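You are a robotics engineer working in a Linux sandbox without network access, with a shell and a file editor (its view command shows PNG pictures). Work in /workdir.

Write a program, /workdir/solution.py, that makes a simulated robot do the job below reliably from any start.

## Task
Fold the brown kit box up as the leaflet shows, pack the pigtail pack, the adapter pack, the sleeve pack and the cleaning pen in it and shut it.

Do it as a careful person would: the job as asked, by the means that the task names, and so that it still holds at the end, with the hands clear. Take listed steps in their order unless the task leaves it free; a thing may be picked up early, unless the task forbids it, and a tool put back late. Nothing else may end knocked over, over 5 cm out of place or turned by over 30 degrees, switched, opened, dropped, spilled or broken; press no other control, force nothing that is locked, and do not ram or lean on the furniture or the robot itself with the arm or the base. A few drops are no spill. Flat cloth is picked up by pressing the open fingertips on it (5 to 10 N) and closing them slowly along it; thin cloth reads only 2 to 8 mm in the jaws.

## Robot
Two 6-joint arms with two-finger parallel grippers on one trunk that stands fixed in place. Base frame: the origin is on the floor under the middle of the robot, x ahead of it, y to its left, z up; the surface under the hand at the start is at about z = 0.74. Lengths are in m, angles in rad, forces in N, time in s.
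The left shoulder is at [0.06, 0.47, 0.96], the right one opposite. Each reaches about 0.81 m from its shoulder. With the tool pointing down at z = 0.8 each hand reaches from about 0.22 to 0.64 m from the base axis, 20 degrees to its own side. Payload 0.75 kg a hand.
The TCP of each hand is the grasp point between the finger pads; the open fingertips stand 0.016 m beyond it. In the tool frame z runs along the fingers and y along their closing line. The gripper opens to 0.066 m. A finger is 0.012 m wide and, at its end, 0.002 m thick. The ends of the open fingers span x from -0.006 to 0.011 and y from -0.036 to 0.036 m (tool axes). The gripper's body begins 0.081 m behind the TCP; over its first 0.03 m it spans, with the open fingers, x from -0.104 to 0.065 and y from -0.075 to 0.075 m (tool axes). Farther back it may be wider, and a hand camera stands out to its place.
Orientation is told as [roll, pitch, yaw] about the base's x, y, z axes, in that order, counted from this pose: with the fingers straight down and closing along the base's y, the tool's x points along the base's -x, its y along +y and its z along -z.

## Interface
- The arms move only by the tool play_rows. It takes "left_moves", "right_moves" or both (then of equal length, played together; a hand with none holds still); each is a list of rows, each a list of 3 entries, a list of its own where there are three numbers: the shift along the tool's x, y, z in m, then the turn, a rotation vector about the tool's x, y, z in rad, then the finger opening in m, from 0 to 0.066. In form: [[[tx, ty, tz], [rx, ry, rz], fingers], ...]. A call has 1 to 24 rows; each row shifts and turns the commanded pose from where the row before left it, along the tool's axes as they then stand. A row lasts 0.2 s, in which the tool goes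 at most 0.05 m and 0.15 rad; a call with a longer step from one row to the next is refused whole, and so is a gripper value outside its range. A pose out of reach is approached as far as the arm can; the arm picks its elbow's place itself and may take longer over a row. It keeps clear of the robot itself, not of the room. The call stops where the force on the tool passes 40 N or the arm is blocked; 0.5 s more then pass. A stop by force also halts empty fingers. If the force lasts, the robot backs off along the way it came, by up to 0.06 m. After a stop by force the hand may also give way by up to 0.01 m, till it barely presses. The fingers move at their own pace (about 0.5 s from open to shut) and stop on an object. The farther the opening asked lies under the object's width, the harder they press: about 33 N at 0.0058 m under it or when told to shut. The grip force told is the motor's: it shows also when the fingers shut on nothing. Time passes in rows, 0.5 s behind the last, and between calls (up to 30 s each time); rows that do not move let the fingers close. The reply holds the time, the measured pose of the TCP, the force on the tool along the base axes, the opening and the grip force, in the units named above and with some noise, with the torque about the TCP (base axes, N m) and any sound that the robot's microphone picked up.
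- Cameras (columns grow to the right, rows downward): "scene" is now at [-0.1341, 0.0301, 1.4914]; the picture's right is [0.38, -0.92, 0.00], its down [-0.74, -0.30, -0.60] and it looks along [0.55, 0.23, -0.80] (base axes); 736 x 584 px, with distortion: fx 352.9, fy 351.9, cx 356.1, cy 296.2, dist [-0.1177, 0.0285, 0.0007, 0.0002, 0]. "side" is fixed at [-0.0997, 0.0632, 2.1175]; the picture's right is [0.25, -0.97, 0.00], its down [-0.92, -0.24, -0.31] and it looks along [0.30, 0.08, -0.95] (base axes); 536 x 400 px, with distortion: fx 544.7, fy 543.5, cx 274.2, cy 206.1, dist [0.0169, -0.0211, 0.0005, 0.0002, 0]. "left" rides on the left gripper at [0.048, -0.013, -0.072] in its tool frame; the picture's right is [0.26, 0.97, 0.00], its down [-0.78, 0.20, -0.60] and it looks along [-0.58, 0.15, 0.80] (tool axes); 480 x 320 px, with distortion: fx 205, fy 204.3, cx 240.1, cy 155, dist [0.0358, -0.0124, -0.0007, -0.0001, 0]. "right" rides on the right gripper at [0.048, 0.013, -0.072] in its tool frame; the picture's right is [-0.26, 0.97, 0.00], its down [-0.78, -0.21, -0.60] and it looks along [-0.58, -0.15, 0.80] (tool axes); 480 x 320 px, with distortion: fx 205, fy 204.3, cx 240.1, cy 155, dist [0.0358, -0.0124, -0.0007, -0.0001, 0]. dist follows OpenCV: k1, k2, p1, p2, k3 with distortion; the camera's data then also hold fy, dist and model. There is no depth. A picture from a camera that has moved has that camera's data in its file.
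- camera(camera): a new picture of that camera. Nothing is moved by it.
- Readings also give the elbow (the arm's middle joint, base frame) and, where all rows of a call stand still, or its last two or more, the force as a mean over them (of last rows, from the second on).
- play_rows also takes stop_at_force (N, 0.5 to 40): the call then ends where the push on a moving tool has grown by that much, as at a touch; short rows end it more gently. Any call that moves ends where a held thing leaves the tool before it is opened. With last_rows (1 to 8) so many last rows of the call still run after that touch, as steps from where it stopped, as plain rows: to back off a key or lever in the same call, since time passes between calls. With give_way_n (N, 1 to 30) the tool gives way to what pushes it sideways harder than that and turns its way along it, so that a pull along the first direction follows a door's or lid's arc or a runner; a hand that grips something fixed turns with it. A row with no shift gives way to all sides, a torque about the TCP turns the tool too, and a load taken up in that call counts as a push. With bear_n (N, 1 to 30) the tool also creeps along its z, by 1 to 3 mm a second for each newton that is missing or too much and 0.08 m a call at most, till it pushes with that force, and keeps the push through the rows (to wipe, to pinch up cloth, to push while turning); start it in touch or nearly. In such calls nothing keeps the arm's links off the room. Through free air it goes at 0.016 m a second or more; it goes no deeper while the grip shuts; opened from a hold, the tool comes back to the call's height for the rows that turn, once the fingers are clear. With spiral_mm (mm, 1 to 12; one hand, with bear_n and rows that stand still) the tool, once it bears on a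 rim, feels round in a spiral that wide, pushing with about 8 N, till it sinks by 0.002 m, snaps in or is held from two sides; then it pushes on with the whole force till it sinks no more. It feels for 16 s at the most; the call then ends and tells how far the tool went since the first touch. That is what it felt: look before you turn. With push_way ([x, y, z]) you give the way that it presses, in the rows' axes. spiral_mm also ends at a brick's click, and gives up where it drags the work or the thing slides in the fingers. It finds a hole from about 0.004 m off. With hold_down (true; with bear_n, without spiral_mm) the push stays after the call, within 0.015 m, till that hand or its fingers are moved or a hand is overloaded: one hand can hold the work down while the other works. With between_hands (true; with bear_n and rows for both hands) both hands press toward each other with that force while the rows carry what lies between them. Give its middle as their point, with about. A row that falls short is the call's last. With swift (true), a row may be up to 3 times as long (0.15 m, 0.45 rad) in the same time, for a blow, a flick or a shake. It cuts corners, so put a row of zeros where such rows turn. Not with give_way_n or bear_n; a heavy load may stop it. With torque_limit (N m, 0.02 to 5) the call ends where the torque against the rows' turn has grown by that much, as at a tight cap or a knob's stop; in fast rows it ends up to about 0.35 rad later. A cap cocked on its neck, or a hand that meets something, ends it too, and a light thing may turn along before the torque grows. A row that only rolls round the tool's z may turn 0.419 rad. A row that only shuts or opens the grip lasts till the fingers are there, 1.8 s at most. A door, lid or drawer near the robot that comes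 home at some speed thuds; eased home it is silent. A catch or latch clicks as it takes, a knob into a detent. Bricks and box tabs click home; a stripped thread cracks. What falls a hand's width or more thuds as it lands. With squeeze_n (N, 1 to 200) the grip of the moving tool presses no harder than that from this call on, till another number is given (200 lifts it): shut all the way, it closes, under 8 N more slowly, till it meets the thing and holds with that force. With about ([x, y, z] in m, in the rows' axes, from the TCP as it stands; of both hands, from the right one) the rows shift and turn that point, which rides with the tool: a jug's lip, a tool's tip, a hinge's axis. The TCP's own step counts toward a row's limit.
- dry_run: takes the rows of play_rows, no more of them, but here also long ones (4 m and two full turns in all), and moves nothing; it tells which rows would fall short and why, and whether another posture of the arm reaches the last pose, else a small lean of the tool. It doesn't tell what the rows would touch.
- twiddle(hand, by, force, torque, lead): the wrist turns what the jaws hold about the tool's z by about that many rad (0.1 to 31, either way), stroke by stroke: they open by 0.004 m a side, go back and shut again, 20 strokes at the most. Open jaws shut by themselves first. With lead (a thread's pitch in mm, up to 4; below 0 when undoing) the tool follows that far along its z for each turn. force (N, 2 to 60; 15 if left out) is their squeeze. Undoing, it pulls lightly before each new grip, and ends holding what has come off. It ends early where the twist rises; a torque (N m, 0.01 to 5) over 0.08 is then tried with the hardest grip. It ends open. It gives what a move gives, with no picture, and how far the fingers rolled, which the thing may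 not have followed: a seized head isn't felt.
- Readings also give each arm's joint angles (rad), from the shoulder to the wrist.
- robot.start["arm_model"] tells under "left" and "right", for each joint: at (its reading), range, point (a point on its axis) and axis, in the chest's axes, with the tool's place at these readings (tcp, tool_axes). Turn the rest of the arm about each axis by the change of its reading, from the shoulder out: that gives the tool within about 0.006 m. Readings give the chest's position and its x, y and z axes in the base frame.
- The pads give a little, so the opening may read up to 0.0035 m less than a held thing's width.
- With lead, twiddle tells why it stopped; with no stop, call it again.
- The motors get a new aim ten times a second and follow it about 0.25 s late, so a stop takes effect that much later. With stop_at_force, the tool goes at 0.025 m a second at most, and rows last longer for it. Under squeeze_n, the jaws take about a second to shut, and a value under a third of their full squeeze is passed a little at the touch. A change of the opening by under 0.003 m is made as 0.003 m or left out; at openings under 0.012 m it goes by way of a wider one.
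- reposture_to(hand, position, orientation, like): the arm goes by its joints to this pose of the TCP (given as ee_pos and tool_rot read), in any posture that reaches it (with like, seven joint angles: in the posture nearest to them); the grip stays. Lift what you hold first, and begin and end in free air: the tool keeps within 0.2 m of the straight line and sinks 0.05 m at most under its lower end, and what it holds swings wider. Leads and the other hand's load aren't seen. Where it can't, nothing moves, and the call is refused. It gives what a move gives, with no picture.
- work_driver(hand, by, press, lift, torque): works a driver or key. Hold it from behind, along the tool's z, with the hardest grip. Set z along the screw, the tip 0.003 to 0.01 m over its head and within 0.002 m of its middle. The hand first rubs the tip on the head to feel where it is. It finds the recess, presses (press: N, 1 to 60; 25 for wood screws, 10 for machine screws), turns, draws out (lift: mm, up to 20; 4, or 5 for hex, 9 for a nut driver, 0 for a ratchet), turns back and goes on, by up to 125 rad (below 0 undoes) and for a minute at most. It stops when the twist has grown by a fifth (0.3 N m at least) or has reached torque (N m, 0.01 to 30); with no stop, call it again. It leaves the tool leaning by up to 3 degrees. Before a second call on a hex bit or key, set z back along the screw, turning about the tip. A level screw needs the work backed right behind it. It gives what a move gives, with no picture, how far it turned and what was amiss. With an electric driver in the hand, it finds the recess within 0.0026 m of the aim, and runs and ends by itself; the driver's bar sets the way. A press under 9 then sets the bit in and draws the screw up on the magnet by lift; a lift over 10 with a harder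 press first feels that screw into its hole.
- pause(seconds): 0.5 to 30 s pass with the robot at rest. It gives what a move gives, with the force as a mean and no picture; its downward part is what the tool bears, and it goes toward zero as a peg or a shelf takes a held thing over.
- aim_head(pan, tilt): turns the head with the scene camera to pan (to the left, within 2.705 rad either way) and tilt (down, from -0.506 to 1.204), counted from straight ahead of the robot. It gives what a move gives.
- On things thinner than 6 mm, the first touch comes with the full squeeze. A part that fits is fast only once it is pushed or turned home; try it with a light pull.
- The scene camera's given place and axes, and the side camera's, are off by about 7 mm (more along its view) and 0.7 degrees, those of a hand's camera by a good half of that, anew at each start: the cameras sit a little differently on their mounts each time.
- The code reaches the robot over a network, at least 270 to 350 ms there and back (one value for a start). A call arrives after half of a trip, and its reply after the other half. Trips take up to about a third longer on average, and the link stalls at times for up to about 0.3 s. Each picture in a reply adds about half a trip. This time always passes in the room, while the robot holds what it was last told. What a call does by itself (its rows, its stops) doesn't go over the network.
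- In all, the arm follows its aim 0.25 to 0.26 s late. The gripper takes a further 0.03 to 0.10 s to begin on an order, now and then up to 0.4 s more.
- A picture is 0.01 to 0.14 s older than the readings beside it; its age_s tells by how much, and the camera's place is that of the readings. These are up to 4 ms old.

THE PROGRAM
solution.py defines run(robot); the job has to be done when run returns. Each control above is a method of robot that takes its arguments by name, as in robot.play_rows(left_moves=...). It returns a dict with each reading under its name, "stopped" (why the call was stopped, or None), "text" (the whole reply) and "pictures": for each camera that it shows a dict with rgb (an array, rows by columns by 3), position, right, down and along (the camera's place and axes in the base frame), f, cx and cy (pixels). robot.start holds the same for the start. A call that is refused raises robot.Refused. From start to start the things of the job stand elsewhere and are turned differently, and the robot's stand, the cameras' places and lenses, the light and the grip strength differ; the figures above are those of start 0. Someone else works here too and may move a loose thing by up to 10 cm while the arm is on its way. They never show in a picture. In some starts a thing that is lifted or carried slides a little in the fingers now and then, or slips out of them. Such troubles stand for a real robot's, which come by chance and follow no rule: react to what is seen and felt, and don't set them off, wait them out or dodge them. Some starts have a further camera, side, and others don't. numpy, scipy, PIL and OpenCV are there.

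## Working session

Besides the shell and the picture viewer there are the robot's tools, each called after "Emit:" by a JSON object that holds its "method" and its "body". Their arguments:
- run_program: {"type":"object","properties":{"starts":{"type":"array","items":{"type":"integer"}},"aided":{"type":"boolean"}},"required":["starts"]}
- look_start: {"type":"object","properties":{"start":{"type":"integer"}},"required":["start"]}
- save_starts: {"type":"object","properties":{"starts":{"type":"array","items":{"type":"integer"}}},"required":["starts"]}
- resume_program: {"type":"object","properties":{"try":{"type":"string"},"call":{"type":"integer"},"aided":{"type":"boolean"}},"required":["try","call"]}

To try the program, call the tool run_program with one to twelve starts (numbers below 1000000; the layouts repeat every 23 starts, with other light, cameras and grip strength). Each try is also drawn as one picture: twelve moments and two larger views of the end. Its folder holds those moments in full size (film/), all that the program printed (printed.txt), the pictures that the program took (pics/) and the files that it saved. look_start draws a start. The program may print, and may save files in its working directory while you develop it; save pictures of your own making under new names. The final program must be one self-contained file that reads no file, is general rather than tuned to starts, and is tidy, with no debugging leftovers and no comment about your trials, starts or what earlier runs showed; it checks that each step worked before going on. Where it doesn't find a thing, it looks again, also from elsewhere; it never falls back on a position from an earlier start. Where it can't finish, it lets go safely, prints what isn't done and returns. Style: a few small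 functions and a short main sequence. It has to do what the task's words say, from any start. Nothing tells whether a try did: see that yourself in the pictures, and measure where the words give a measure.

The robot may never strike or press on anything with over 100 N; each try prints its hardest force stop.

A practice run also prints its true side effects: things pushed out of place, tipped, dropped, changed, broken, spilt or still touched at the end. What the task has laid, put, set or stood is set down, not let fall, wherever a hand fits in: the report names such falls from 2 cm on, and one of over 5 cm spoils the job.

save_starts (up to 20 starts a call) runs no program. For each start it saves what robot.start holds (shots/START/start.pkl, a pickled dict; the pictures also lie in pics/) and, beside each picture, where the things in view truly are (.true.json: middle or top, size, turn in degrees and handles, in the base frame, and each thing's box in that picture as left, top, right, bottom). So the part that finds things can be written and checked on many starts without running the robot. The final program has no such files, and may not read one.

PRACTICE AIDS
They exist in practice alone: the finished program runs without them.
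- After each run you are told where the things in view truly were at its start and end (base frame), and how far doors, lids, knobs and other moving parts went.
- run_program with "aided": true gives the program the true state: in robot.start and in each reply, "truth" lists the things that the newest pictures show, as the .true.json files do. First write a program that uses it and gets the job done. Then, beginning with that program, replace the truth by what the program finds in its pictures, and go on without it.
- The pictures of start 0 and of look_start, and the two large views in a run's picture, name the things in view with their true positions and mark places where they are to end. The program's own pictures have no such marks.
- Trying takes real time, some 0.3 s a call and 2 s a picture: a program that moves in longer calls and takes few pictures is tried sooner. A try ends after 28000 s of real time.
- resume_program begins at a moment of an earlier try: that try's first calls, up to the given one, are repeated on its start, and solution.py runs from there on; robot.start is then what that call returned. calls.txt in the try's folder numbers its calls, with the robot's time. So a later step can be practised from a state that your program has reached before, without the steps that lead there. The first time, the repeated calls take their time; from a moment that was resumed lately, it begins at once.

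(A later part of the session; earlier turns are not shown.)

Emit:
{"method": "run_program", "body": {"starts": [139,140,141,143,144,145,146,147,148,149,150,151], "aided": true}}

```text
start 139: the program ran to its end; ended at 1227 s after 714 calls; force stops 2, the hardest at 40 N; side effects: none; picture: runs/118_start139/film.png
truly, at the start (base frame, m): brown kit box middle [0.419, 0.138, 0.741], turned -15.0 degrees; pigtail pack middle [0.556, -0.209, 0.75], turned 132.0 degrees; brown kit box inside top [0.42, 0.14, 0.743], turned -15.0 degrees; adapter pack middle [0.514, -0.115, 0.751], turned -15.0 degrees; sleeve pack middle [0.373, -0.144, 0.749], turned -89.0 degrees; cleaning pen middle [0.264, -0.143, 0.749], turned -105.0 degrees; brown kit box left side middle [0.305, 0.169, 0.741], turned to 0.0 degrees (shut 90.0, open 0.0); brown kit box left front ear middle [0.275, 0.055, 0.741], turned to -0.0 degrees (shut 90.0, open 0.0); brown kit box front wall middle [0.389, 0.024, 0.741], turned to -0.0 degrees (shut 90.0, open 0.0); brown kit box wall top middle [0.381, -0.005, 0.741], turned to -0.0 degrees (shut 90.0, open 0.0); brown kit box inner wall middle [0.374, -0.033, 0.741], turned to -0.0 degrees (shut 90.0, open 0.0); brown kit box left back ear middle [0.335, 0.282, 0.741], turned to 0.0 degrees (shut 90.0, open 0.0); brown kit box back wall middle [0.449, 0.253, 0.741], turned to -0.0 degrees (shut 90.0, open 0.0); brown kit box right side middle [0.534, 0.108, 0.741], turned to 0.0 degrees (shut 90.0, open 0.0); brown kit box right front ear middle [0.503, -0.005, 0.741], turned to -0.0 degrees (shut 90.0, open 0.0); brown kit box right back ear middle [0.563, 0.222, 0.741], turned to 0.0 degrees (shut 90.0, open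 0.0)
truly, at the end (base frame, m): brown kit box middle [0.382, -0.102, 0.741], turned -1.0 degrees; pigtail pack middle [0.347, -0.129, 0.753], turned 88.0 degrees; brown kit box inside top [0.382, -0.101, 0.743], turned -1.0 degrees; adapter pack middle [0.351, -0.061, 0.754], turned 89.0 degrees; sleeve pack middle [0.426, -0.138, 0.752], turned -89.0 degrees; cleaning pen middle [0.405, -0.083, 0.762], turned -89.0 degrees; brown kit box wall top middle [0.38, -0.191, 0.794], turned to 90.7 degrees (shut 90.0, open 0.0); brown kit box left front ear middle [0.318, -0.189, 0.768], turned to 89.6 degrees (shut 90.0, open 0.0); brown kit box front wall middle [0.38, -0.194, 0.768], turned to 89.5 degrees (shut 90.0, open 0.0); brown kit box inner wall middle [0.381, -0.187, 0.768], turned to 88.5 degrees (shut 90.0, open 0.0); brown kit box lid flap middle [0.381, -0.183, 0.766], turned to 85.7 degrees (shut 90.0, open 0.0); brown kit box right front ear middle [0.443, -0.192, 0.768], turned to 89.6 degrees (shut 90.0, open 0.0); brown kit box left side middle [0.291, -0.1, 0.768], turned to 89.6 degrees (shut 90.0, open 0.0); brown kit box left lid wing middle [0.298, -0.096, 0.771], turned to 95.8 degrees (shut 90.0, open 0.0); brown kit box lid middle [0.382, -0.095, 0.791], turned to 94.1 degrees (shut 90.0, open 0.0)
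truly, parts that move: brown kit box left side turns from 90 (shut) to 0 (open) degrees: 0 at the start, 0 to 130 on the way, 89.6 at the end; brown kit box left front ear turns from 90 (shut) to 0 (open) degrees: -0 at the start, -0 to 119.1 on the way, 89.6 at the end; brown kit box front wall turns from 90 (shut) to 0 (open) degrees: -0 at the start, -0 to 92.9 on the way, 89.5 at the end; brown kit box wall top turns from 90 (shut) to 0 (open) degrees: -0 at the start, -0.3 to 100 on the way, 90.7 at the end; brown kit box inner wall turns from 90 (shut) to 0 (open) degrees: -0 at the start, -0.3 to 106.9 on the way, 88.5 at the end; brown kit box left back ear turns from 90 (shut) to 0 (open) degrees: 0 at the start, 0 to 168 on the way, 89.8 at the end; brown kit box back wall turns from 90 (shut) to 0 (open) degrees: -0 at the start, -3.5 to 90.5 on the way, 87.9 at the end; brown kit box right side turns from 90 (shut) to 0 (open) degrees: 0 at the start, 0 to 124.5 on the way, 89.6 at the end
done

start 140: the program ran to its end; ended at 1186 s after 661 calls; force stops 3, the hardest at 40 N; side effects: none; picture: runs/118_start140/film.png
truly, at the start (base frame, m): brown kit box middle [0.36, 0.152, 0.741], turned 7.0 degrees; pigtail pack middle [0.523, -0.175, 0.75], turned -86.0 degrees; brown kit box inside top [0.36, 0.154, 0.743], turned 7.0 degrees; adapter pack middle [0.446, -0.165, 0.751], turned 168.0 degrees; sleeve pack middle [0.365, -0.141, 0.749], turned -91.0 degrees; cleaning pen middle [0.285, -0.123, 0.749], turned 79.0 degrees; brown kit box right side middle [0.477, 0.167, 0.741], turned to 0.0 degrees (shut 90.0, open 0.0); brown kit box front wall middle [0.375, 0.035, 0.741], turned to -0.0 degrees (shut 90.0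, open 0.0); brown kit box back wall middle [0.345, 0.269, 0.741], turned to -0.0 degrees (shut 90.0, open 0.0); brown kit box left side middle [0.243, 0.137, 0.741], turned to 0.0 degrees (shut 90.0, open 0.0); brown kit box right front ear middle [0.492, 0.051, 0.741], turned to -0.0 degrees (shut 90.0, open 0.0); brown kit box wall top middle [0.379, 0.005, 0.741], turned to -0.0 degrees (shut 90.0, open 0.0); brown kit box right back ear middle [0.462, 0.284, 0.741], turned to 0.0 degrees (shut 90.0, open 0.0); brown kit box inner wall middle [0.383, -0.024, 0.741], turned to -0.0 degrees (shut 90.0, open 0.0); brown kit box left front ear middle [0.258, 0.02, 0.741], turned to -0.0 degrees (shut 90.0, open 0.0); brown kit box left back ear middle [0.228, 0.253, 0.741], turned to 0.0 degrees (shut 90.0, open 0.0)
truly, at the end (base frame, m): brown kit box middle [0.379, -0.108, 0.741], turned 0.0 degrees; pigtail pack middle [0.343, -0.132, 0.753], turned -90.0 degrees; brown kit box inside top [0.379, -0.106, 0.743], turned 0.0 degrees; adapter pack middle [0.344, -0.062, 0.754], turned 88.0 degrees; sleeve pack middle [0.419, -0.139, 0.752], turned -91.0 degrees; cleaning pen middle [0.39, -0.068, 0.752], turned 89.0 degrees; brown kit box wall top middle [0.378, -0.196, 0.794], turned to 94.4 degrees (shut 90.0, open 0.0); brown kit box left front ear middle [0.316, -0.196, 0.768], turned to 89.6 degrees (shut 90.0, open 0.0); brown kit box front wall middle [0.378, -0.2, 0.768], turned to 89.5 degrees (shut 90.0, open 0.0); brown kit box lid flap middle [0.378, -0.188, 0.771], turned to 86.9 degrees (shut 90.0, open 0.0); brown kit box inner wall middle [0.378, -0.192, 0.768], turned to 84.9 degrees (shut 90.0, open 0.0); brown kit box right front ear middle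 [0.441, -0.196, 0.768], turned to 89.6 degrees (shut 90.0, open 0.0); brown kit box left lid wing middle [0.294, -0.103, 0.773], turned to 96.5 degrees (shut 90.0, open 0.0); brown kit box left side middle [0.287, -0.107, 0.768], turned to 89.7 degrees (shut 90.0, open 0.0); brown kit box lid middle [0.379, -0.101, 0.794], turned to 92.9 degrees (shut 90.0, open 0.0); brown kit box right lid wing middle [0.463, -0.104, 0.773], turned to 96.3 degrees (shut 90.0, open 0.0)
truly, parts that move: brown kit box right side turns from 90 (shut) to 0 (open) degrees: 0 at the start, 0 to 128.3 on the way, 89.7 at the end; brown kit box front wall turns from 90 (shut) to 0 (open) degrees: -0 at the start, -0.1 to 92.7 on the way, 89.5 at the end; brown kit box back wall turns from 90 (shut) to 0 (open) degrees: -0 at the start, -0.2 to 90.5 on the way, 87.7 at the end; brown kit box left side turns from 90 (shut) to 0 (open) degrees: 0 at the start, 0 to 132.1 on the way, 89.7 at the end; brown kit box right front ear turns from 90 (shut) to 0 (open) degrees: -0 at the start, -0 to 118 on the way, 89.6 at the end; brown kit box wall top turns from 90 (shut) to 0 (open) degrees: -0 at the start, -0.2 to 109.4 on the way, 94.4 at the end; brown kit box right back ear turns from 90 (shut) to 0 (open) degrees: 0 at the start, 0 to 170.8 on the way, 89.5 at the end; brown kit box inner wall turns from 90 (shut) to 0 (open) degrees: -0 at the start, -0.2 to 106.3 on the way, 84.9 at the end
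done

start 141: the program ran to its end; ended at 1124 s after 644 calls; force stops 2, the hardest at 40 N; side effects: none; picture: runs/118_start141/film.png
truly, at the start (base frame, m): brown kit box middle [0.367, 0.067, 0.741], turned 31.0 degrees; pigtail pack middle [0.535, -0.273, 0.75], turned 49.0 degrees; brown kit box inside top [0.366, 0.069, 0.743], turned 31.0 degrees; adapter pack middle [0.379, -0.199, 0.751], turned 112.0 degrees; sleeve pack middle [0.635, -0.193, 0.749], turned -166.0 degrees; cleaning pen middle [0.477, -0.171, 0.749], turned -129.0 degrees; brown kit box left side middle [0.266, 0.007, 0.741], turned to 0.0 degrees (shut 90.0, open 0.0); brown kit box left back ear middle [0.206, 0.108, 0.741], turned to 0.0 degrees (shut 90.0, open 0.0); brown kit box back wall middle [0.307, 0.169, 0.741], turned to -0.0 degrees (shut 90.0, open 0.0); brown kit box left front ear middle [0.326, -0.094, 0.741], turned to -0.0 degrees (shut 90.0, open 0.0); brown kit box front wall middle [0.428, -0.034, 0.741], turned to -0.0 degrees (shut 90.0, open 0.0); brown kit box inner wall middle [0.458, -0.085, 0.741], turned to -0.0 degrees (shut 90.0, open 0.0); brown kit box wall top middle [0.443, -0.06, 0.741], turned to -0.0 degrees (shut 90.0, open 0.0); brown kit box right side middle [0.469, 0.128, 0.741], turned to -0.0 degrees (shut 90.0, open 0.0); brown kit box left lid wing middle [0.154, 0.214, 0.741], turned to 0.0 degrees (shut 90.0, open 0.0); brown kit box right back ear middle [0.408, 0.229, 0.741], turned to 0.0 degrees (shut 90.0, open 0.0)
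truly, at the end (base frame, m): brown kit box middle [0.371, -0.101, 0.741], turned -1.0 degrees; pigtail pack middle [0.334, -0.124, 0.753], turned 87.0 degrees; brown kit box inside top [0.371, -0.1, 0.743], turned -1.0 degrees; adapter pack middle [0.338, -0.048, 0.754], turned 88.0 degrees; sleeve pack middle [0.408, -0.127, 0.752], turned -93.0 degrees; cleaning pen middle [0.381, -0.079, 0.752], turned -93.0 degrees; brown kit box wall top middle [0.369, -0.19, 0.795], turned to 83.8 degrees (shut 90.0, open 0.0); brown kit box left front ear middle [0.307, -0.188, 0.768], turned to 89.6 degrees (shut 90.0, open 0.0); brown kit box front wall middle [0.369, -0.193, 0.768], turned to 89.5 degrees (shut 90.0, open 0.0); brown kit box inner wall middle [0.369, -0.186, 0.769], turned to 95.3 degrees (shut 90.0, open 0.0); brown kit box lid flap middle [0.369, -0.182, 0.77], turned to 86.9 degrees (shut 90.0, open 0.0); brown kit box right front ear middle [0.432, -0.191, 0.768], turned to 89.6 degrees (shut 90.0, open 0.0); brown kit box left lid wing middle [0.287, -0.095, 0.773], turned to 96.1 degrees (shut 90.0, open 0.0); brown kit box left side middle [0.28, -0.099, 0.768], turned to 89.4 degrees (shut 90.0, open 0.0); brown kit box lid middle [0.372, -0.094, 0.793], turned to 92.9 degrees (shut 90.0, open 0.0)
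truly, parts that move: brown kit box left side turns from 90 (shut) to 0 (open) degrees: 0 at the start, 0 to 127.5 on the way, 89.4 at the end; brown kit box left back ear turns from 90 (shut) to 0 (open) degrees: 0 at the start, 0 to 170.5 on the way, 89.8 at the end; brown kit box back wall turns from 90 (shut) to 0 (open) degrees: -0 at the start, -1.2 to 90.5 on the way, 87.7 at the end; brown kit box left front ear turns from 90 (shut) to 0 (open) degrees: -0 at the start, -0 to 114 on the way, 89.6 at the end; brown kit box front wall turns from 90 (shut) to 0 (open) degrees: -0 at the start, -0.2 to 93 on the way, 89.5 at the end; brown kit box inner wall turns from 90 (shut) to 0 (open) degrees: -0 at the start, -0.2 to 110.3 on the way, 95.3 at the end; brown kit box wall top turns from 90 (shut) to 0 (open) degrees: -0 at the start, -1.3 to 91.5 on the way, 83.8 at the end; brown kit box right side turns from 90 (shut) to 0 (open) degrees: -0 at the start, -0 to 126.2 on the way, 89.4 at the end
done

start 143: the program ran to its end; ended at 1171 s after 663 calls; force stops 4, the hardest at 40 N; side effects: none; picture: runs/118_start143/film.png
truly, at the start (base frame, m): brown kit box middle [0.323, 0.049, 0.741], turned -24.0 degrees; pigtail pack middle [0.492, -0.231, 0.75], turned -60.0 degrees; brown kit box inside top [0.323, 0.051, 0.743], turned -24.0 degrees; adapter pack middle [0.229, -0.307, 0.751], turned -36.0 degrees; sleeve pack middle [0.379, -0.345, 0.749], turned 175.0 degrees; cleaning pen middle [0.367, -0.213, 0.749], turned 2.0 degrees; brown kit box front wall middle [0.274, -0.058, 0.741], turned to -0.0 degrees (shut 90.0, open 0.0); brown kit box wall top middle [0.262, -0.086, 0.741], turned to -0.0 degrees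 (shut 90.0, open 0.0); brown kit box inner wall middle [0.25, -0.112, 0.741], turned to -0.0 degrees (shut 90.0, open 0.0); brown kit box right front ear middle [0.382, -0.106, 0.741], turned to -0.0 degrees (shut 90.0, open 0.0); brown kit box left side middle [0.215, 0.098, 0.741], turned to 0.0 degrees (shut 90.0, open 0.0); brown kit box right side middle [0.43, 0.001, 0.741], turned to 0.0 degrees (shut 90.0, open 0.0); brown kit box back wall middle [0.371, 0.157, 0.741], turned to -0.0 degrees (shut 90.0, open 0.0); brown kit box left back ear middle [0.263, 0.205, 0.741], turned to 0.0 degrees (shut 90.0, open 0.0); brown kit box right back ear middle [0.479, 0.108, 0.741], turned to 0.0 degrees (shut 90.0, open 0.0); brown kit box lid middle [0.418, 0.26, 0.741], turned to 0.0 degrees (shut 90.0, open 0.0)
truly, at the end (base frame, m): brown kit box middle [0.376, -0.102, 0.741], turned -2.0 degrees; pigtail pack middle [0.339, -0.128, 0.753], turned -92.0 degrees; brown kit box inside top [0.376, -0.1, 0.743], turned -2.0 degrees; adapter pack middle [0.346, -0.055, 0.754], turned -93.0 degrees; sleeve pack middle [0.415, -0.135, 0.752], turned 87.0 degrees; cleaning pen middle [0.389, -0.063, 0.752], turned 87.0 degrees; brown kit box wall top middle [0.372, -0.191, 0.795], turned to 81.1 degrees (shut 90.0, open 0.0); brown kit box front wall middle [0.372, -0.194, 0.768], turned to 89.5 degrees (shut 90.0, open 0.0); brown kit box lid flap middle [0.372, -0.182, 0.773], turned to 87.5 degrees (shut 90.0, open 0.0); brown kit box inner wall middle [0.372, -0.187, 0.769], turned to 98.1 degrees (shut 90.0, open 0.0); brown kit box right front ear middle [0.434, -0.193, 0.768], turned to 89.6 degrees (shut 90.0, open 0.0); brown kit box left lid wing middle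 [0.291, -0.095, 0.774], turned to 96.5 degrees (shut 90.0, open 0.0); brown kit box lid middle [0.376, -0.095, 0.795], turned to 92.2 degrees (shut 90.0, open 0.0); brown kit box left side middle [0.284, -0.098, 0.768], turned to 89.3 degrees (shut 90.0, open 0.0)
truly, parts that move: brown kit box front wall turns from 90 (shut) to 0 (open) degrees: -0 at the start, -0 to 93 on the way, 89.5 at the end; brown kit box wall top turns from 90 (shut) to 0 (open) degrees: -0 at the start, -0.1 to 112.8 on the way, 81.1 at the end; brown kit box inner wall turns from 90 (shut) to 0 (open) degrees: -0 at the start, -1.1 to 106.6 on the way, 98.1 at the end; brown kit box right front ear turns from 90 (shut) to 0 (open) degrees: -0 at the start, -0 to 119.4 on the way, 89.6 at the end; brown kit box left side turns from 90 (shut) to 0 (open) degrees: 0 at the start, 0 to 132.1 on the way, 89.3 at the end; brown kit box right side turns from 90 (shut) to 0 (open) degrees: 0 at the start, 0 to 123.4 on the way, 89.3 at the end; brown kit box back wall turns from 90 (shut) to 0 (open) degrees: -0 at the start, -0.2 to 90.5 on the way, 87.7 at the end; brown kit box left back ear turns from 90 (shut) to 0 (open) degrees: 0 at the start, 0 to 167.8 on the way, 89.7 at the end
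done

start 144: the program ran to its end; ended at 1360 s after 766 calls; force stops 1, the hardest at 40 N; side effects: none; picture: runs/118_start144/film.png
truly, at the start (base frame, m): brown kit box middle [0.318, 0.203, 0.741], turned 25.0 degrees; pigtail pack middle [0.599, -0.069, 0.75], turned 142.0 degrees; brown kit box inside top [0.317, 0.205, 0.743], turned 25.0 degrees; adapter pack middle [0.494, -0.012, 0.751], turned 74.0 degrees; sleeve pack middle [0.241, -0.071, 0.749], turned 107.0 degrees; cleaning pen middle [0.378, -0.127, 0.749], turned 47.0 degrees; brown kit box right side middle [0.425, 0.254, 0.741], turned to 0.0 degrees (shut 90.0, open 0.0); brown kit box right back ear middle [0.375, 0.36, 0.741], turned to 0.0 degrees (shut 90.0, open 0.0); brown kit box right front ear middle [0.475, 0.147, 0.741], turned to -0.0 degrees (shut 90.0, open 0.0); brown kit box back wall middle [0.268, 0.311, 0.741], turned to -0.0 degrees (shut 90.0, open 0.0); brown kit box front wall middle [0.368, 0.096, 0.741], turned to -0.0 degrees (shut 90.0, open 0.0); brown kit box wall top middle [0.381, 0.069, 0.741], turned to -0.0 degrees (shut 90.0, open 0.0); brown kit box inner wall middle [0.393, 0.043, 0.741], turned to -0.0 degrees (shut 90.0, open 0.0); leaflet middle [0.674, 0.215, 0.873], turned -94.0 degrees; brown kit box left side middle [0.211, 0.153, 0.741], turned to 0.0 degrees (shut 90.0, open 0.0); brown kit box right lid wing middle [0.315, 0.462, 0.741], turned to 0.0 degrees (shut 90.0, open 0.0)
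truly, at the end (base frame, m): brown kit box middle [0.379, -0.11, 0.741], turned 0.0 degrees; pigtail pack middle [0.346, -0.14, 0.753], turned -91.0 degrees; brown kit box inside top [0.379, -0.108, 0.743], turned 0.0 degrees; adapter pack middle [0.346, -0.062, 0.754], turned 90.0 degrees; sleeve pack middle [0.419, -0.141, 0.752], turned 89.0 degrees; cleaning pen middle [0.392, -0.07, 0.752], turned 90.0 degrees; brown kit box wall top middle [0.38, -0.198, 0.795], turned to 90.4 degrees (shut 90.0, open 0.0); brown kit box left front ear middle [0.317, -0.198, 0.768], turned to 89.6 degrees (shut 90.0, open 0.0); brown kit box front wall middle [0.38, -0.201, 0.768], turned to 89.5 degrees (shut 90.0, open 0.0); brown kit box lid flap middle [0.38, -0.19, 0.773], turned to 87.4 degrees (shut 90.0, open 0.0); brown kit box inner wall middle [0.38, -0.194, 0.768], turned to 88.9 degrees (shut 90.0, open 0.0); brown kit box right front ear middle [0.442, -0.198, 0.768], turned to 89.6 degrees (shut 90.0, open 0.0); brown kit box left lid wing middle [0.294, -0.106, 0.774], turned to 96.5 degrees (shut 90.0, open 0.0); brown kit box left side middle [0.287, -0.11, 0.768], turned to 89.3 degrees (shut 90.0, open 0.0); brown kit box lid middle [0.379, -0.102, 0.795], turned to 92.3 degrees (shut 90.0, open 0.0)
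truly, parts that move: brown kit box right side turns from 90 (shut) to 0 (open) degrees: 0 at the start, 0 to 126.1 on the way, 89.3 at the end; brown kit box right back ear turns from 90 (shut) to 0 (open) degrees: 0 at the start, 0 to 172 on the way, 89.5 at the end; brown kit box right front ear turns from 90 (shut) to 0 (open) degrees: -0 at the start, -0 to 115.7 on the way, 89.6 at the end; brown kit box back wall turns from 90 (shut) to 0 (open) degrees: -0 at the start, -0.8 to 90.5 on the way, 87.6 at the end; brown kit box front wall turns from 90 (shut) to 0 (open) degrees: -0 at the start, -0.3 to 93.9 on the way, 89.5 at the end; brown kit box wall top turns from 90 (shut) to 0 (open) degrees: -0 at the start, -0.2 to 98.8 on the way, 90.4 at the end; brown kit box inner wall turns from 90 (shut) to 0 (open) degrees: -0 at the start, -0.2 to 110.1 on the way, 88.9 at the end; brown kit box left side turns from 90 (shut) to 0 (open) degrees: 0 at the start, 0 to 129.7 on the way, 89.3 at the end
done

start 145: the program ran to its end; ended at 1113 s after 636 calls; force stops 0; side effects: none; picture: runs/118_start145/film.png
truly, at the start (base frame, m): brown kit box middle [0.398, 0.134, 0.741], turned 4.0 degrees; pigtail pack middle [0.546, -0.128, 0.75], turned 83.0 degrees; brown kit box inside top [0.398, 0.136, 0.743], turned 4.0 degrees; adapter pack middle [0.391, -0.226, 0.751], turned 18.0 degrees; sleeve pack middle [0.463, -0.126, 0.749], turned 102.0 degrees; cleaning pen middle [0.318, -0.105, 0.749], turned -67.0 degrees; brown kit box back wall middle [0.389, 0.252, 0.741], turned to -0.0 degrees (shut 90.0, open 0.0); brown kit box left side middle [0.28, 0.125, 0.741], turned to 0.0 degrees (shut 90.0, open 0.0);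 brown kit box right side middle [0.515, 0.143, 0.741], turned to 0.0 degrees (shut 90.0, open 0.0); brown kit box left back ear middle [0.271, 0.242, 0.741], turned to 0.0 degrees (shut 90.0, open 0.0); brown kit box front wall middle [0.407, 0.016, 0.741], turned to -0.0 degrees (shut 90.0, open 0.0); brown kit box right back ear middle [0.506, 0.261, 0.741], turned to 0.0 degrees (shut 90.0, open 0.0); brown kit box wall top middle [0.409, -0.013, 0.741], turned to -0.0 degrees (shut 90.0, open 0.0); brown kit box left front ear middle [0.289, 0.008, 0.741], turned to -0.0 degrees (shut 90.0, open 0.0); brown kit box right front ear middle [0.524, 0.026, 0.741], turned to -0.0 degrees (shut 90.0, open 0.0); brown kit box inner wall middle [0.411, -0.043, 0.741], turned to -0.0 degrees (shut 90.0, open 0.0)
truly, at the end (base frame, m): brown kit box middle [0.371, -0.105, 0.741], turned 0.0 degrees; pigtail pack middle [0.333, -0.138, 0.753], turned 89.0 degrees; brown kit box inside top [0.371, -0.103, 0.743], turned 0.0 degrees; adapter pack middle [0.335, -0.061, 0.754], turned 89.0 degrees; sleeve pack middle [0.409, -0.135, 0.752], turned 89.0 degrees; cleaning pen middle [0.38, -0.085, 0.752], turned -91.0 degrees; brown kit box wall top middle [0.37, -0.194, 0.794], turned to 90.9 degrees (shut 90.0, open 0.0); brown kit box left front ear middle [0.308, -0.193, 0.768], turned to 89.6 degrees (shut 90.0, open 0.0); brown kit box front wall middle [0.37, -0.197, 0.768], turned to 89.5 degrees (shut 90.0, open 0.0); brown kit box lid flap middle [0.37, -0.185, 0.773], turned to 87.5 degrees (shut 90.0, open 0.0); brown kit box inner wall middle [0.37, -0.19, 0.768], turned to 88.4 degrees (shut 90.0, open 0.0); brown kit box right front ear middle [0.433, -0.194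, 0.768], turned to 89.6 degrees (shut 90.0, open 0.0); brown kit box left lid wing middle [0.286, -0.101, 0.774], turned to 96.6 degrees (shut 90.0, open 0.0); brown kit box left side middle [0.279, -0.104, 0.768], turned to 89.3 degrees (shut 90.0, open 0.0); brown kit box lid middle [0.371, -0.098, 0.795], turned to 92.2 degrees (shut 90.0, open 0.0)
truly, parts that move: brown kit box back wall turns from 90 (shut) to 0 (open) degrees: -0 at the start, -1.5 to 90.6 on the way, 87.6 at the end; brown kit box left side turns from 90 (shut) to 0 (open) degrees: 0 at the start, 0 to 133.4 on the way, 89.3 at the end; brown kit box right side turns from 90 (shut) to 0 (open) degrees: 0 at the start, 0 to 125.7 on the way, 89.3 at the end; brown kit box left back ear turns from 90 (shut) to 0 (open) degrees: 0 at the start, 0 to 172 on the way, 89.5 at the end; brown kit box front wall turns from 90 (shut) to 0 (open) degrees: -0 at the start, -0.5 to 91.6 on the way, 89.5 at the end; brown kit box right back ear turns from 90 (shut) to 0 (open) degrees: 0 at the start, 0 to 171.5 on the way, 89.5 at the end; brown kit box wall top turns from 90 (shut) to 0 (open) degrees: -0 at the start, -0.1 to 92.6 on the way, 90.9 at the end; brown kit box left front ear turns from 90 (shut) to 0 (open) degrees: -0 at the start, -0 to 114.9 on the way, 89.6 at the end
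done

start 146: the program ran to its end; ended at 1213 s after 688 calls; force stops 2, the hardest at 40 N; side effects: none; picture: runs/118_start146/film.png
truly, at the start (base frame, m): brown kit box middle [0.283, 0.143, 0.741], turned 4.0 degrees; pigtail pack middle [0.247, -0.232, 0.75], turned 170.0 degrees; brown kit box inside top [0.283, 0.144, 0.743], turned 4.0 degrees; adapter pack middle [0.311, -0.126, 0.751], turned -109.0 degrees; sleeve pack middle [0.509, -0.272, 0.749], turned -128.0 degrees; cleaning pen middle [0.441, -0.178, 0.749], turned -49.0 degrees; brown kit box right front ear middle [0.409, 0.033, 0.741], turned to -0.0 degrees (shut 90.0, open 0.0); brown kit box front wall middle [0.291, 0.025, 0.741], turned to -0.0 degrees (shut 90.0, open 0.0); brown kit box wall top middle [0.293, -0.005, 0.741], turned to -0.0 degrees (shut 90.0, open 0.0); brown kit box inner wall middle [0.295, -0.035, 0.741], turned to -0.0 degrees (shut 90.0, open 0.0); brown kit box right side middle [0.401, 0.151, 0.741], turned to 0.0 degrees (shut 90.0, open 0.0); brown kit box left front ear middle [0.173, 0.017, 0.741], turned to -0.0 degrees (shut 90.0, open 0.0); brown kit box left side middle [0.165, 0.135, 0.741], turned to -0.0 degrees (shut 90.0, open 0.0); brown kit box right back ear middle [0.393, 0.268, 0.741], turned to 0.0 degrees (shut 90.0, open 0.0); brown kit box back wall middle [0.275, 0.261, 0.741], turned to -0.0 degrees (shut 90.0, open 0.0); leaflet middle [0.682, 0.064, 0.873], turned -108.0 degrees
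truly, at the end (base frame, m): brown kit box middle [0.379, -0.111, 0.741], turned -3.0 degrees; pigtail pack middle [0.342, -0.138, 0.753], turned 89.0 degrees; brown kit box inside top [0.379, -0.11, 0.743], turned -3.0 degrees; adapter pack middle [0.345, -0.056, 0.754], turned -93.0 degrees; sleeve pack middle [0.415, -0.145, 0.752], turned -94.0 degrees; cleaning pen middle [0.391, -0.107, 0.752], turned -99.0 degrees; brown kit box wall top middle [0.374, -0.2, 0.794], turned to 94.2 degrees (shut 90.0, open 0.0); brown kit box left front ear middle [0.312, -0.197, 0.768], turned to 89.6 degrees (shut 90.0, open 0.0); brown kit box front wall middle [0.374, -0.203, 0.768], turned to 89.5 degrees (shut 90.0, open 0.0); brown kit box lid flap middle [0.375, -0.192, 0.772], turned to 87.3 degrees (shut 90.0, open 0.0); brown kit box inner wall middle [0.374, -0.196, 0.768], turned to 85.0 degrees (shut 90.0, open 0.0); brown kit box right front ear middle [0.436, -0.203, 0.768], turned to 89.6 degrees (shut 90.0, open 0.0); brown kit box left lid wing middle [0.294, -0.104, 0.774], turned to 96.3 degrees (shut 90.0, open 0.0); brown kit box left side middle [0.287, -0.107, 0.768], turned to 89.7 degrees (shut 90.0, open 0.0); brown kit box lid middle [0.379, -0.104, 0.794], turned to 92.4 degrees (shut 90.0, open 0.0); brown kit box right lid wing middle [0.463, -0.112, 0.774], turned to 95.9 degrees (shut 90.0, open 0.0)
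truly, parts that move: brown kit box right front ear turns from 90 (shut) to 0 (open) degrees: -0 at the start, -0 to 120.2 on the way, 89.6 at the end; brown kit box front wall turns from 90 (shut) to 0 (open) degrees: -0 at the start, -0.1 to 93.7 on the way, 89.5 at the end; brown kit box wall top turns from 90 (shut) to 0 (open) degrees: -0 at the start, -0.2 to 103.4 on the way, 94.2 at the end; brown kit box inner wall turns from 90 (shut) to 0 (open) degrees: -0 at the start, -0.3 to 110.2 on the way, 85 at the end; brown kit box right side turns from 90 (shut) to 0 (open) degrees: 0 at the start, 0 to 124.6 on the way, 89.7 at the end; brown kit box left front ear turns from 90 (shut) to 0 (open) degrees: -0 at the start, -0 to 115.2 on the way, 89.6 at the end; brown kit box left side turns from 90 (shut) to 0 (open) degrees: -0 at the start, -0 to 132.2 on the way, 89.7 at the end; brown kit box right back ear turns from 90 (shut) to 0 (open) degrees: 0 at the start, 0 to 172 on the way, 89.5 at the end
Could not lock the front wall: the front wall is not pinned.
done

start 147: the program ran to its end; ended at 1250 s after 722 calls; force stops 2, the hardest at 40 N; side effects: none; picture: runs/118_start147/film.png
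truly, at the start (base frame, m): brown kit box middle [0.345, 0.05, 0.741], turned 16.0 degrees; pigtail pack middle [0.477, -0.225, 0.75], turned -162.0 degrees; brown kit box inside top [0.345, 0.052, 0.743], turned 16.0 degrees; adapter pack middle [0.618, -0.141, 0.751], turned 86.0 degrees; sleeve pack middle [0.362, -0.258, 0.749], turned -140.0 degrees; cleaning pen middle [0.206, -0.188, 0.749], turned -113.0 degrees; brown kit box inner wall middle [0.393, -0.121, 0.741], turned to -0.0 degrees (shut 90.0, open 0.0); brown kit box wall top middle [0.385, -0.092, 0.741], turned to -0.0 degrees (shut 90.0, open 0.0); brown kit box left side middle [0.231, 0.018, 0.741], turned to 0.0 degrees (shut 90.0, open 0.0); brown kit box front wall middle [0.377, -0.064, 0.741], turned to -0.0 degrees (shut 90.0, open 0.0); brown kit box left back ear middle [0.2, 0.132, 0.741], turned to 0.0 degrees (shut 90.0, open 0.0); brown kit box back wall middle [0.313, 0.164, 0.741], turned to -0.0 degrees (shut 90.0, open 0.0); brown kit box left front ear middle [0.263, -0.095, 0.741], turned to -0.0 degrees (shut 90.0, open 0.0); brown kit box right front ear middle [0.49, -0.031, 0.741], turned to -0.0 degrees (shut 90.0, open 0.0); brown kit box right side middle [0.459, 0.082, 0.741], turned to 0.0 degrees (shut 90.0, open 0.0); brown kit box right back ear middle [0.427, 0.195, 0.741], turned to 0.0 degrees (shut 90.0, open 0.0)
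truly, at the end (base frame, m): brown kit box middle [0.359, -0.109, 0.741], turned -2.0 degrees; pigtail pack middle [0.318, -0.133, 0.753], turned -92.0 degrees; brown kit box inside top [0.359, -0.107, 0.743], turned -2.0 degrees; adapter pack middle [0.324, -0.063, 0.754], turned 89.0 degrees; sleeve pack middle [0.398, -0.14, 0.752], turned 87.0 degrees; cleaning pen middle [0.372, -0.068, 0.752], turned 87.0 degrees; brown kit box wall top middle [0.357, -0.197, 0.795], turned to 85.4 degrees (shut 90.0, open 0.0); brown kit box left front ear middle [0.294, -0.196, 0.768], turned to 89.6 degrees (shut 90.0, open 0.0); brown kit box front wall middle [0.357, -0.201, 0.768], turned to 89.5 degrees (shut 90.0, open 0.0); brown kit box inner wall middle [0.357, -0.194, 0.769], turned to 93.8 degrees (shut 90.0, open 0.0); brown kit box lid flap middle [0.357, -0.189, 0.771], turned to 86.9 degrees (shut 90.0, open 0.0); brown kit box right front ear middle [0.419, -0.199, 0.768], turned to 89.6 degrees (shut 90.0, open 0.0); brown kit box lid middle [0.36, -0.102, 0.794], turned to 92.9 degrees (shut 90.0, open 0.0); brown kit box left lid wing middle [0.275, -0.103, 0.773], turned to 96.1 degrees (shut 90.0, open 0.0); brown kit box left side middle [0.268, -0.106, 0.768], turned to 89.4 degrees (shut 90.0, open 0.0); brown kit box right side middle [0.451, -0.111, 0.768], turned to 89.4 degrees (shut 90.0, open 0.0)
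truly, parts that move: brown kit box inner wall turns from 90 (shut) to 0 (open) degrees: -0 at the start, -0.1 to 110.9 on the way, 93.8 at the end; brown kit box wall top turns from 90 (shut) to 0 (open) degrees: -0 at the start, -0.9 to 91.8 on the way, 85.4 at the end; brown kit box left side turns from 90 (shut) to 0 (open) degrees: 0 at the start, 0 to 131 on the way, 89.4 at the end; brown kit box front wall turns from 90 (shut) to 0 (open) degrees: -0 at the start, -0.5 to 92.9 on the way, 89.5 at the end; brown kit box left back ear turns from 90 (shut) to 0 (open) degrees: 0 at the start, 0 to 166.7 on the way, 89.7 at the end; brown kit box back wall turns from 90 (shut) to 0 (open) degrees: -0 at the start, -3 to 90.5 on the way, 87.7 at the end; brown kit box left front ear turns from 90 (shut) to 0 (open) degrees: -0 at the start, -0.2 to 115.1 on the way, 89.6 at the end; brown kit box right front ear turns from 90 (shut) to 0 (open) degrees: -0 at the start, -0 to 117.2 on the way, 89.6 at the end
done

start 148: the program ran to its end; ended at 1197 s after 682 calls; force stops 0; side effects: none; picture: runs/118_start148/film.png
truly, at the start (base frame, m): brown kit box middle [0.395, 0.222, 0.741], turned 4.0 degrees; pigtail pack middle [0.546, -0.124, 0.75], turned -32.0 degrees; brown kit box inside top [0.395, 0.224, 0.743], turned 4.0 degrees; adapter pack middle [0.57, -0.025, 0.751], turned -37.0 degrees; sleeve pack middle [0.349, -0.163, 0.749], turned -117.0 degrees; cleaning pen middle [0.34, -0.056, 0.749], turned -97.0 degrees; brown kit box back wall middle [0.387, 0.34, 0.741], turned to -0.0 degrees (shut 90.0, open 0.0); brown kit box left side middle [0.278, 0.213, 0.741], turned to 0.0 degrees (shut 90.0, open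 0.0); brown kit box right side middle [0.513, 0.231, 0.741], turned to 0.0 degrees (shut 90.0, open 0.0); brown kit box left back ear middle [0.269, 0.331, 0.741], turned to 0.0 degrees (shut 90.0, open 0.0); brown kit box right back ear middle [0.505, 0.348, 0.741], turned to 0.0 degrees (shut 90.0, open 0.0); brown kit box front wall middle [0.404, 0.104, 0.741], turned to -0.0 degrees (shut 90.0, open 0.0); brown kit box wall top middle [0.406, 0.074, 0.741], turned to -0.0 degrees (shut 90.0, open 0.0); brown kit box left front ear middle [0.286, 0.096, 0.741], turned to -0.0 degrees (shut 90.0, open 0.0); brown kit box right front ear middle [0.522, 0.113, 0.741], turned to -0.0 degrees (shut 90.0, open 0.0); brown kit box lid middle [0.378, 0.453, 0.741], turned to 0.0 degrees (shut 90.0, open 0.0)
truly, at the end (base frame, m): brown kit box middle [0.384, -0.104, 0.741], turned -2.0 degrees; pigtail pack middle [0.347, -0.138, 0.753], turned 88.0 degrees; brown kit box inside top [0.384, -0.103, 0.743], turned -2.0 degrees; adapter pack middle [0.353, -0.065, 0.754], turned 88.0 degrees; sleeve pack middle [0.421, -0.14, 0.752], turned -93.0 degrees; cleaning pen middle [0.395, -0.094, 0.752], turned -92.0 degrees; brown kit box wall top middle [0.381, -0.193, 0.795], turned to 90.0 degrees (shut 90.0, open 0.0); brown kit box left front ear middle [0.319, -0.191, 0.768], turned to 89.6 degrees (shut 90.0, open 0.0); brown kit box front wall middle [0.381, -0.196, 0.768], turned to 89.5 degrees (shut 90.0, open 0.0); brown kit box inner wall middle [0.382, -0.189, 0.768], turned to 89.2 degrees (shut 90.0, open 0.0); brown kit box lid flap middle [0.382, -0.185, 0.771], turned to 86.8 degrees (shut 90.0, open 0.0); brown kit box right front ear middle [0.444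, -0.194, 0.768], turned to 89.6 degrees (shut 90.0, open 0.0); brown kit box left lid wing middle [0.299, -0.098, 0.773], turned to 96.1 degrees (shut 90.0, open 0.0); brown kit box left side middle [0.292, -0.102, 0.768], turned to 89.4 degrees (shut 90.0, open 0.0); brown kit box lid middle [0.384, -0.097, 0.794], turned to 92.9 degrees (shut 90.0, open 0.0)
truly, parts that move: brown kit box back wall turns from 90 (shut) to 0 (open) degrees: -0 at the start, -1 to 90.5 on the way, 87.7 at the end; brown kit box left side turns from 90 (shut) to 0 (open) degrees: 0 at the start, 0 to 135.4 on the way, 89.4 at the end; brown kit box right side turns from 90 (shut) to 0 (open) degrees: 0 at the start, 0 to 124.5 on the way, 89.4 at the end; brown kit box left back ear turns from 90 (shut) to 0 (open) degrees: 0 at the start, -2 to 167.1 on the way, 89.5 at the end; brown kit box right back ear turns from 90 (shut) to 0 (open) degrees: 0 at the start, 0 to 171.2 on the way, 89.5 at the end; brown kit box front wall turns from 90 (shut) to 0 (open) degrees: -0 at the start, -0.3 to 93.3 on the way, 89.5 at the end; brown kit box wall top turns from 90 (shut) to 0 (open) degrees: -0 at the start, -0.1 to 90.2 on the way, 90 at the end; brown kit box left front ear turns from 90 (shut) to 0 (open) degrees: -0 at the start, -2 to 118.3 on the way, 89.6 at the end
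done

start 149: the program ran to its end; ended at 1213 s after 672 calls; force stops 1, the hardest at 40 N; side effects: none; picture: runs/118_start149/film.png
truly, at the start (base frame, m): brown kit box middle [0.401, 0.119, 0.741], turned -13.0 degrees; pigtail pack middle [0.536, -0.2, 0.75], turned 69.0 degrees; brown kit box inside top [0.401, 0.121, 0.743], turned -13.0 degrees; adapter pack middle [0.441, -0.12, 0.751], turned 9.0 degrees; sleeve pack middle [0.334, -0.24, 0.749], turned 85.0 degrees; cleaning pen middle [0.299, -0.135, 0.749], turned 42.0 degrees; brown kit box front wall middle [0.374, 0.004, 0.741], turned to -0.0 degrees (shut 90.0, open 0.0); brown kit box left front ear middle [0.259, 0.032, 0.741], turned to -0.0 degrees (shut 90.0, open 0.0); brown kit box wall top middle [0.367, -0.025, 0.741], turned to -0.0 degrees (shut 90.0, open 0.0); brown kit box left side middle [0.286, 0.146, 0.741], turned to 0.0 degrees (shut 90.0, open 0.0); brown kit box inner wall middle [0.36, -0.054, 0.741], turned to -0.0 degrees (shut 90.0, open 0.0); brown kit box right front ear middle [0.489, -0.023, 0.741], turned to -0.0 degrees (shut 90.0, open 0.0); brown kit box right side middle [0.516, 0.092, 0.741], turned to 0.0 degrees (shut 90.0, open 0.0); brown kit box back wall middle [0.428, 0.234, 0.741], turned to -0.0 degrees (shut 90.0, open 0.0); brown kit box left back ear middle [0.313, 0.26, 0.741], turned to 0.0 degrees (shut 90.0, open 0.0); brown kit box right back ear middle [0.543, 0.206, 0.741], turned to 0.0 degrees (shut 90.0, open 0.0)
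truly, at the end (base frame, m): brown kit box middle [0.376, -0.108, 0.741], turned -1.0 degrees; pigtail pack middle [0.338, -0.139, 0.753], turned 89.0 degrees; brown kit box inside top [0.376, -0.107, 0.743], turned -1.0 degrees; adapter pack middle [0.34, -0.066, 0.754], turned 89.0 degrees; sleeve pack middle [0.414, -0.142, 0.752], turned 88.0 degrees; cleaning pen middle [0.387, -0.069, 0.752], turned 88.0 degrees; brown kit box wall top middle [0.375, -0.197, 0.795], turned to 89.9 degrees (shut 90.0, open 0.0); brown kit box left front ear middle [0.312, -0.196, 0.768], turned to 89.6 degrees (shut 90.0, open 0.0); brown kit box front wall middle [0.375, -0.2, 0.768], turned to 89.5 degrees (shut 90.0, open 0.0); brown kit box lid flap middle [0.375, -0.189, 0.773], turned to 87.4 degrees (shut 90.0, open 0.0); brown kit box inner wall middle [0.375, -0.193, 0.768], turned to 89.3 degrees (shut 90.0, open 0.0); brown kit box right front ear middle [0.437, -0.198, 0.768], turned to 89.6 degrees (shut 90.0, open 0.0); brown kit box left lid wing middle [0.291, -0.104, 0.774], turned to 96.5 degrees (shut 90.0, open 0.0); brown kit box lid middle [0.376, -0.101, 0.795], turned to 92.3 degrees (shut 90.0, open 0.0); brown kit box left side middle [0.284, -0.107, 0.768], turned to 89.3 degrees (shut 90.0, open 0.0); brown kit box right lid wing middle [0.461, -0.106, 0.774], turned to 96.1 degrees (shut 90.0, open 0.0)
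truly, parts that move: brown kit box front wall turns from 90 (shut) to 0 (open) degrees: -0 at the start, -0.3 to 94.8 on the way, 89.5 at the end; brown kit box left front ear turns from 90 (shut) to 0 (open) degrees: -0 at the start, -0 to 116.1 on the way, 89.6 at the end; brown kit box wall top turns from 90 (shut) to 0 (open) degrees: -0 at the start, -0.1 to 93.6 on the way, 89.9 at the end; brown kit box left side turns from 90 (shut) to 0 (open) degrees: 0 at the start, 0 to 130.6 on the way, 89.3 at the end; brown kit box inner wall turns from 90 (shut) to 0 (open) degrees: -0 at the start, -0 to 110.1 on the way, 89.3 at the end; brown kit box right front ear turns from 90 (shut) to 0 (open) degrees: -0 at the start, -0 to 118.4 on the way, 89.6 at the end; brown kit box right side turns from 90 (shut) to 0 (open) degrees: 0 at the start, 0 to 120.6 on the way, 89.3 at the end; brown kit box back wall turns from 90 (shut) to 0 (open) degrees: -0 at the start, -1.3 to 90.5 on the way, 87.6 at the end
Could not raise the near side: the box could not be slid.
done

start 150: the program ran to its end; ended at 1282 s after 744 calls; force stops 2, the hardest at 40 N; side effects: none; picture: runs/118_start150/film.png
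truly, at the start (base frame, m): brown kit box middle [0.375, 0.16, 0.741], turned 11.0 degrees; pigtail pack middle [0.317, -0.119, 0.75], turned 172.0 degrees; brown kit box inside top [0.375, 0.162, 0.743], turned 11.0 degrees; adapter pack middle [0.568, -0.152, 0.751], turned 118.0 degrees; sleeve pack middle [0.394, -0.238, 0.749], turned 94.0 degrees; cleaning pen middle [0.237, -0.176, 0.749], turned -106.0 degrees; brown kit box front wall middle [0.398, 0.044, 0.741], turned to -0.0 degrees (shut 90.0, open 0.0); brown kit box right side middle [0.491, 0.183, 0.741], turned to 0.0 degrees (shut 90.0, open 0.0); brown kit box wall top middle [0.404, 0.015, 0.741], turned to -0.0 degrees (shut 90.0, open 0.0); brown kit box left side middle [0.259, 0.137, 0.741], turned to 0.0 degrees (shut 90.0, open 0.0); brown kit box right front ear middle [0.514, 0.068, 0.741], turned to -0.0 degrees (shut 90.0, open 0.0); brown kit box back wall middle [0.352, 0.276, 0.741], turned to -0.0 degrees (shut 90.0, open 0.0); brown kit box inner wall middle [0.41, -0.014, 0.741], turned to -0.0 degrees (shut 90.0, open 0.0); leaflet middle [0.638, 0.142, 0.873], turned -90.0 degrees; brown kit box left front ear middle [0.282, 0.021, 0.741], turned to -0.0 degrees (shut 90.0, open 0.0); brown kit box right back ear middle [0.468, 0.298, 0.741], turned to 0.0 degrees (shut 90.0, open 0.0)
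truly, at the end (base frame, m): brown kit box middle [0.379, -0.106, 0.741], turned 0.0 degrees; pigtail pack middle [0.343, -0.134, 0.753], turned 89.0 degrees; brown kit box inside top [0.379, -0.104, 0.743], turned 0.0 degrees; adapter pack middle [0.345, -0.053, 0.754], turned 88.0 degrees; sleeve pack middle [0.416, -0.136, 0.752], turned 89.0 degrees; cleaning pen middle [0.391, -0.067, 0.752], turned 90.0 degrees; brown kit box wall top middle [0.379, -0.194, 0.795], turned to 83.2 degrees (shut 90.0, open 0.0); brown kit box left front ear middle [0.317, -0.194, 0.768], turned to 89.6 degrees (shut 90.0, open 0.0); brown kit box front wall middle [0.379, -0.198, 0.768], turned to 89.5 degrees (shut 90.0, open 0.0); brown kit box lid flap middle [0.379, -0.186, 0.772], turned to 87.4 degrees (shut 90.0, open 0.0); brown kit box inner wall middle [0.379, -0.191, 0.769], turned to 96.0 degrees (shut 90.0, open 0.0); brown kit box right front ear middle [0.442, -0.194, 0.768], turned to 89.6 degrees (shut 90.0, open 0.0); brown kit box left lid wing middle [0.294, -0.102, 0.774], turned to 96.1 degrees (shut 90.0, open 0.0); brown kit box left side middle [0.287, -0.106, 0.768], turned to 89.3 degrees (shut 90.0, open 0.0); brown kit box lid middle [0.379, -0.099, 0.794], turned to 92.4 degrees (shut 90.0, open 0.0)
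truly, parts that move: brown kit box front wall turns from 90 (shut) to 0 (open) degrees: -0 at the start, -0.9 to 91.8 on the way, 89.5 at the end; brown kit box right side turns from 90 (shut) to 0 (open) degrees: 0 at the start, 0 to 124.5 on the way, 89.3 at the end; brown kit box wall top turns from 90 (shut) to 0 (open) degrees: -0 at the start, -0.7 to 93.4 on the way, 83.2 at the end; brown kit box left side turns from 90 (shut) to 0 (open) degrees: 0 at the start, 0 to 133.6 on the way, 89.3 at the end; brown kit box right front ear turns from 90 (shut) to 0 (open) degrees: -0 at the start, -0 to 118.1 on the way, 89.6 at the end; brown kit box back wall turns from 90 (shut) to 0 (open) degrees: -0 at the start, -1 to 90.5 on the way, 87.7 at the end; brown kit box inner wall turns from 90 (shut) to 0 (open) degrees: -0 at the start, -0.2 to 109.9 on the way, 96 at the end; brown kit box left front ear turns from 90 (shut) to 0 (open) degrees: -0 at the start, -0 to 116.3 on the way, 89.6 at the end
Could not raise the near side: the box could not be slid.
Could not crease the wall top: the right hand was stopped: stopped in row 4 (right hand): the force on the tool passed its limit at 40 N (the readings are from after the stop); the commanded pose is now the measured one.
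done

start 151: the program ran to its end; ended at 1211 s after 696 calls; force stops 2, the hardest at 40 N; side effects: none; picture: runs/118_start151/film.png
truly, at the start (base frame, m): brown kit box middle [0.249, 0.192, 0.741], turned -2.0 degrees; pigtail pack middle [0.479, 0.066, 0.75], turned 141.0 degrees; brown kit box inside top [0.249, 0.194, 0.743], turned -2.0 degrees; adapter pack middle [0.409, -0.168, 0.751], turned 13.0 degrees; sleeve pack middle [0.269, -0.157, 0.749], turned -69.0 degrees; cleaning pen middle [0.368, -0.037, 0.749], turned -175.0 degrees; brown kit box right back ear middle [0.372, 0.305, 0.741], turned to 0.0 degrees (shut 90.0, open 0.0); brown kit box right side middle [0.367, 0.187, 0.741], turned to 0.0 degrees (shut 90.0, open 0.0); leaflet middle [0.667, 0.138, 0.873], turned -91.0 degrees; brown kit box inner wall middle [0.242, 0.015, 0.741], turned to -0.0 degrees (shut 90.0, open 0.0); brown kit box right front ear middle [0.362, 0.07, 0.741], turned to -0.0 degrees (shut 90.0, open 0.0); brown kit box wall top middle [0.243, 0.044, 0.741], turned to -0.0 degrees (shut 90.0, open 0.0); brown kit box right lid wing middle [0.367, 0.422, 0.741], turned to 0.0 degrees (shut 90.0, open 0.0); brown kit box back wall middle [0.254, 0.311, 0.741], turned to -0.0 degrees (shut 90.0, open 0.0); brown kit box front wall middle [0.244, 0.074, 0.741], turned to -0.0 degrees (shut 90.0, open 0.0); brown kit box lid middle [0.259, 0.423, 0.741], turned to 0.0 degrees (shut 90.0, open 0.0)
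truly, at the end (base frame, m): brown kit box middle [0.374, -0.11, 0.741], turned 0.0 degrees; pigtail pack middle [0.337, -0.139, 0.753], turned 89.0 degrees; brown kit box inside top [0.374, -0.108, 0.743], turned 0.0 degrees; adapter pack middle [0.338, -0.064, 0.754], turned 88.0 degrees; sleeve pack middle [0.413, -0.137, 0.752], turned -92.0 degrees; cleaning pen middle [0.387, -0.082, 0.752], turned 88.0 degrees; brown kit box wall top middle [0.374, -0.198, 0.795], turned to 87.9 degrees (shut 90.0, open 0.0); brown kit box left front ear middle [0.311, -0.198, 0.768], turned to 89.6 degrees (shut 90.0, open 0.0); brown kit box front wall middle [0.374, -0.202, 0.768], turned to 89.5 degrees (shut 90.0, open 0.0); brown kit box lid flap middle [0.374, -0.19, 0.773], turned to 87.6 degrees (shut 90.0, open 0.0); brown kit box inner wall middle [0.374, -0.195, 0.769], turned to 91.4 degrees (shut 90.0, open 0.0); brown kit box right front ear middle [0.436, -0.198, 0.768], turned to 89.6 degrees (shut 90.0, open 0.0); brown kit box left lid wing middle [0.289, -0.106, 0.774], turned to 96.0 degrees (shut 90.0, open 0.0); brown kit box left side middle [0.282, -0.11, 0.768], turned to 89.3 degrees (shut 90.0, open 0.0); brown kit box lid middle [0.374, -0.103, 0.795], turned to 92.1 degrees (shut 90.0, open 0.0); brown kit box right lid wing middle [0.459, -0.107, 0.774], turned to 95.6 degrees (shut 90.0, open 0.0)
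truly, parts that move: brown kit box right back ear turns from 90 (shut) to 0 (open) degrees: 0 at the start, 0 to 170 on the way, 89.6 at the end; brown kit box right side turns from 90 (shut) to 0 (open) degrees: 0 at the start, 0 to 123 on the way, 89.3 at the end; brown kit box inner wall turns from 90 (shut) to 0 (open) degrees: -0 at the start, -0.1 to 109.9 on the way, 91.4 at the end; brown kit box right front ear turns from 90 (shut) to 0 (open) degrees: -0 at the start, -0 to 121.2 on the way, 89.6 at the end; brown kit box wall top turns from 90 (shut) to 0 (open) degrees: -0 at the start, -0.7 to 96.8 on the way, 87.9 at the end; brown kit box right lid wing turns from 90 (shut) to 0 (open) degrees: 0 at the start, 0 to 172 on the way, 95.6 at the end; brown kit box back wall turns from 90 (shut) to 0 (open) degrees: -0 at the start, -0.4 to 90.4 on the way, 87.6 at the end; brown kit box front wall turns from 90 (shut) to 0 (open) degrees: -0 at the start, -0.2 to 91.1 on the way, 89.5 at the end
Could not lock the front wall: the right hand was stopped: stopped in row 6 (right hand): the force on the tool passed its limit at 40 N (the readings are from after the stop); the commanded pose is now the measured one.
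done
```

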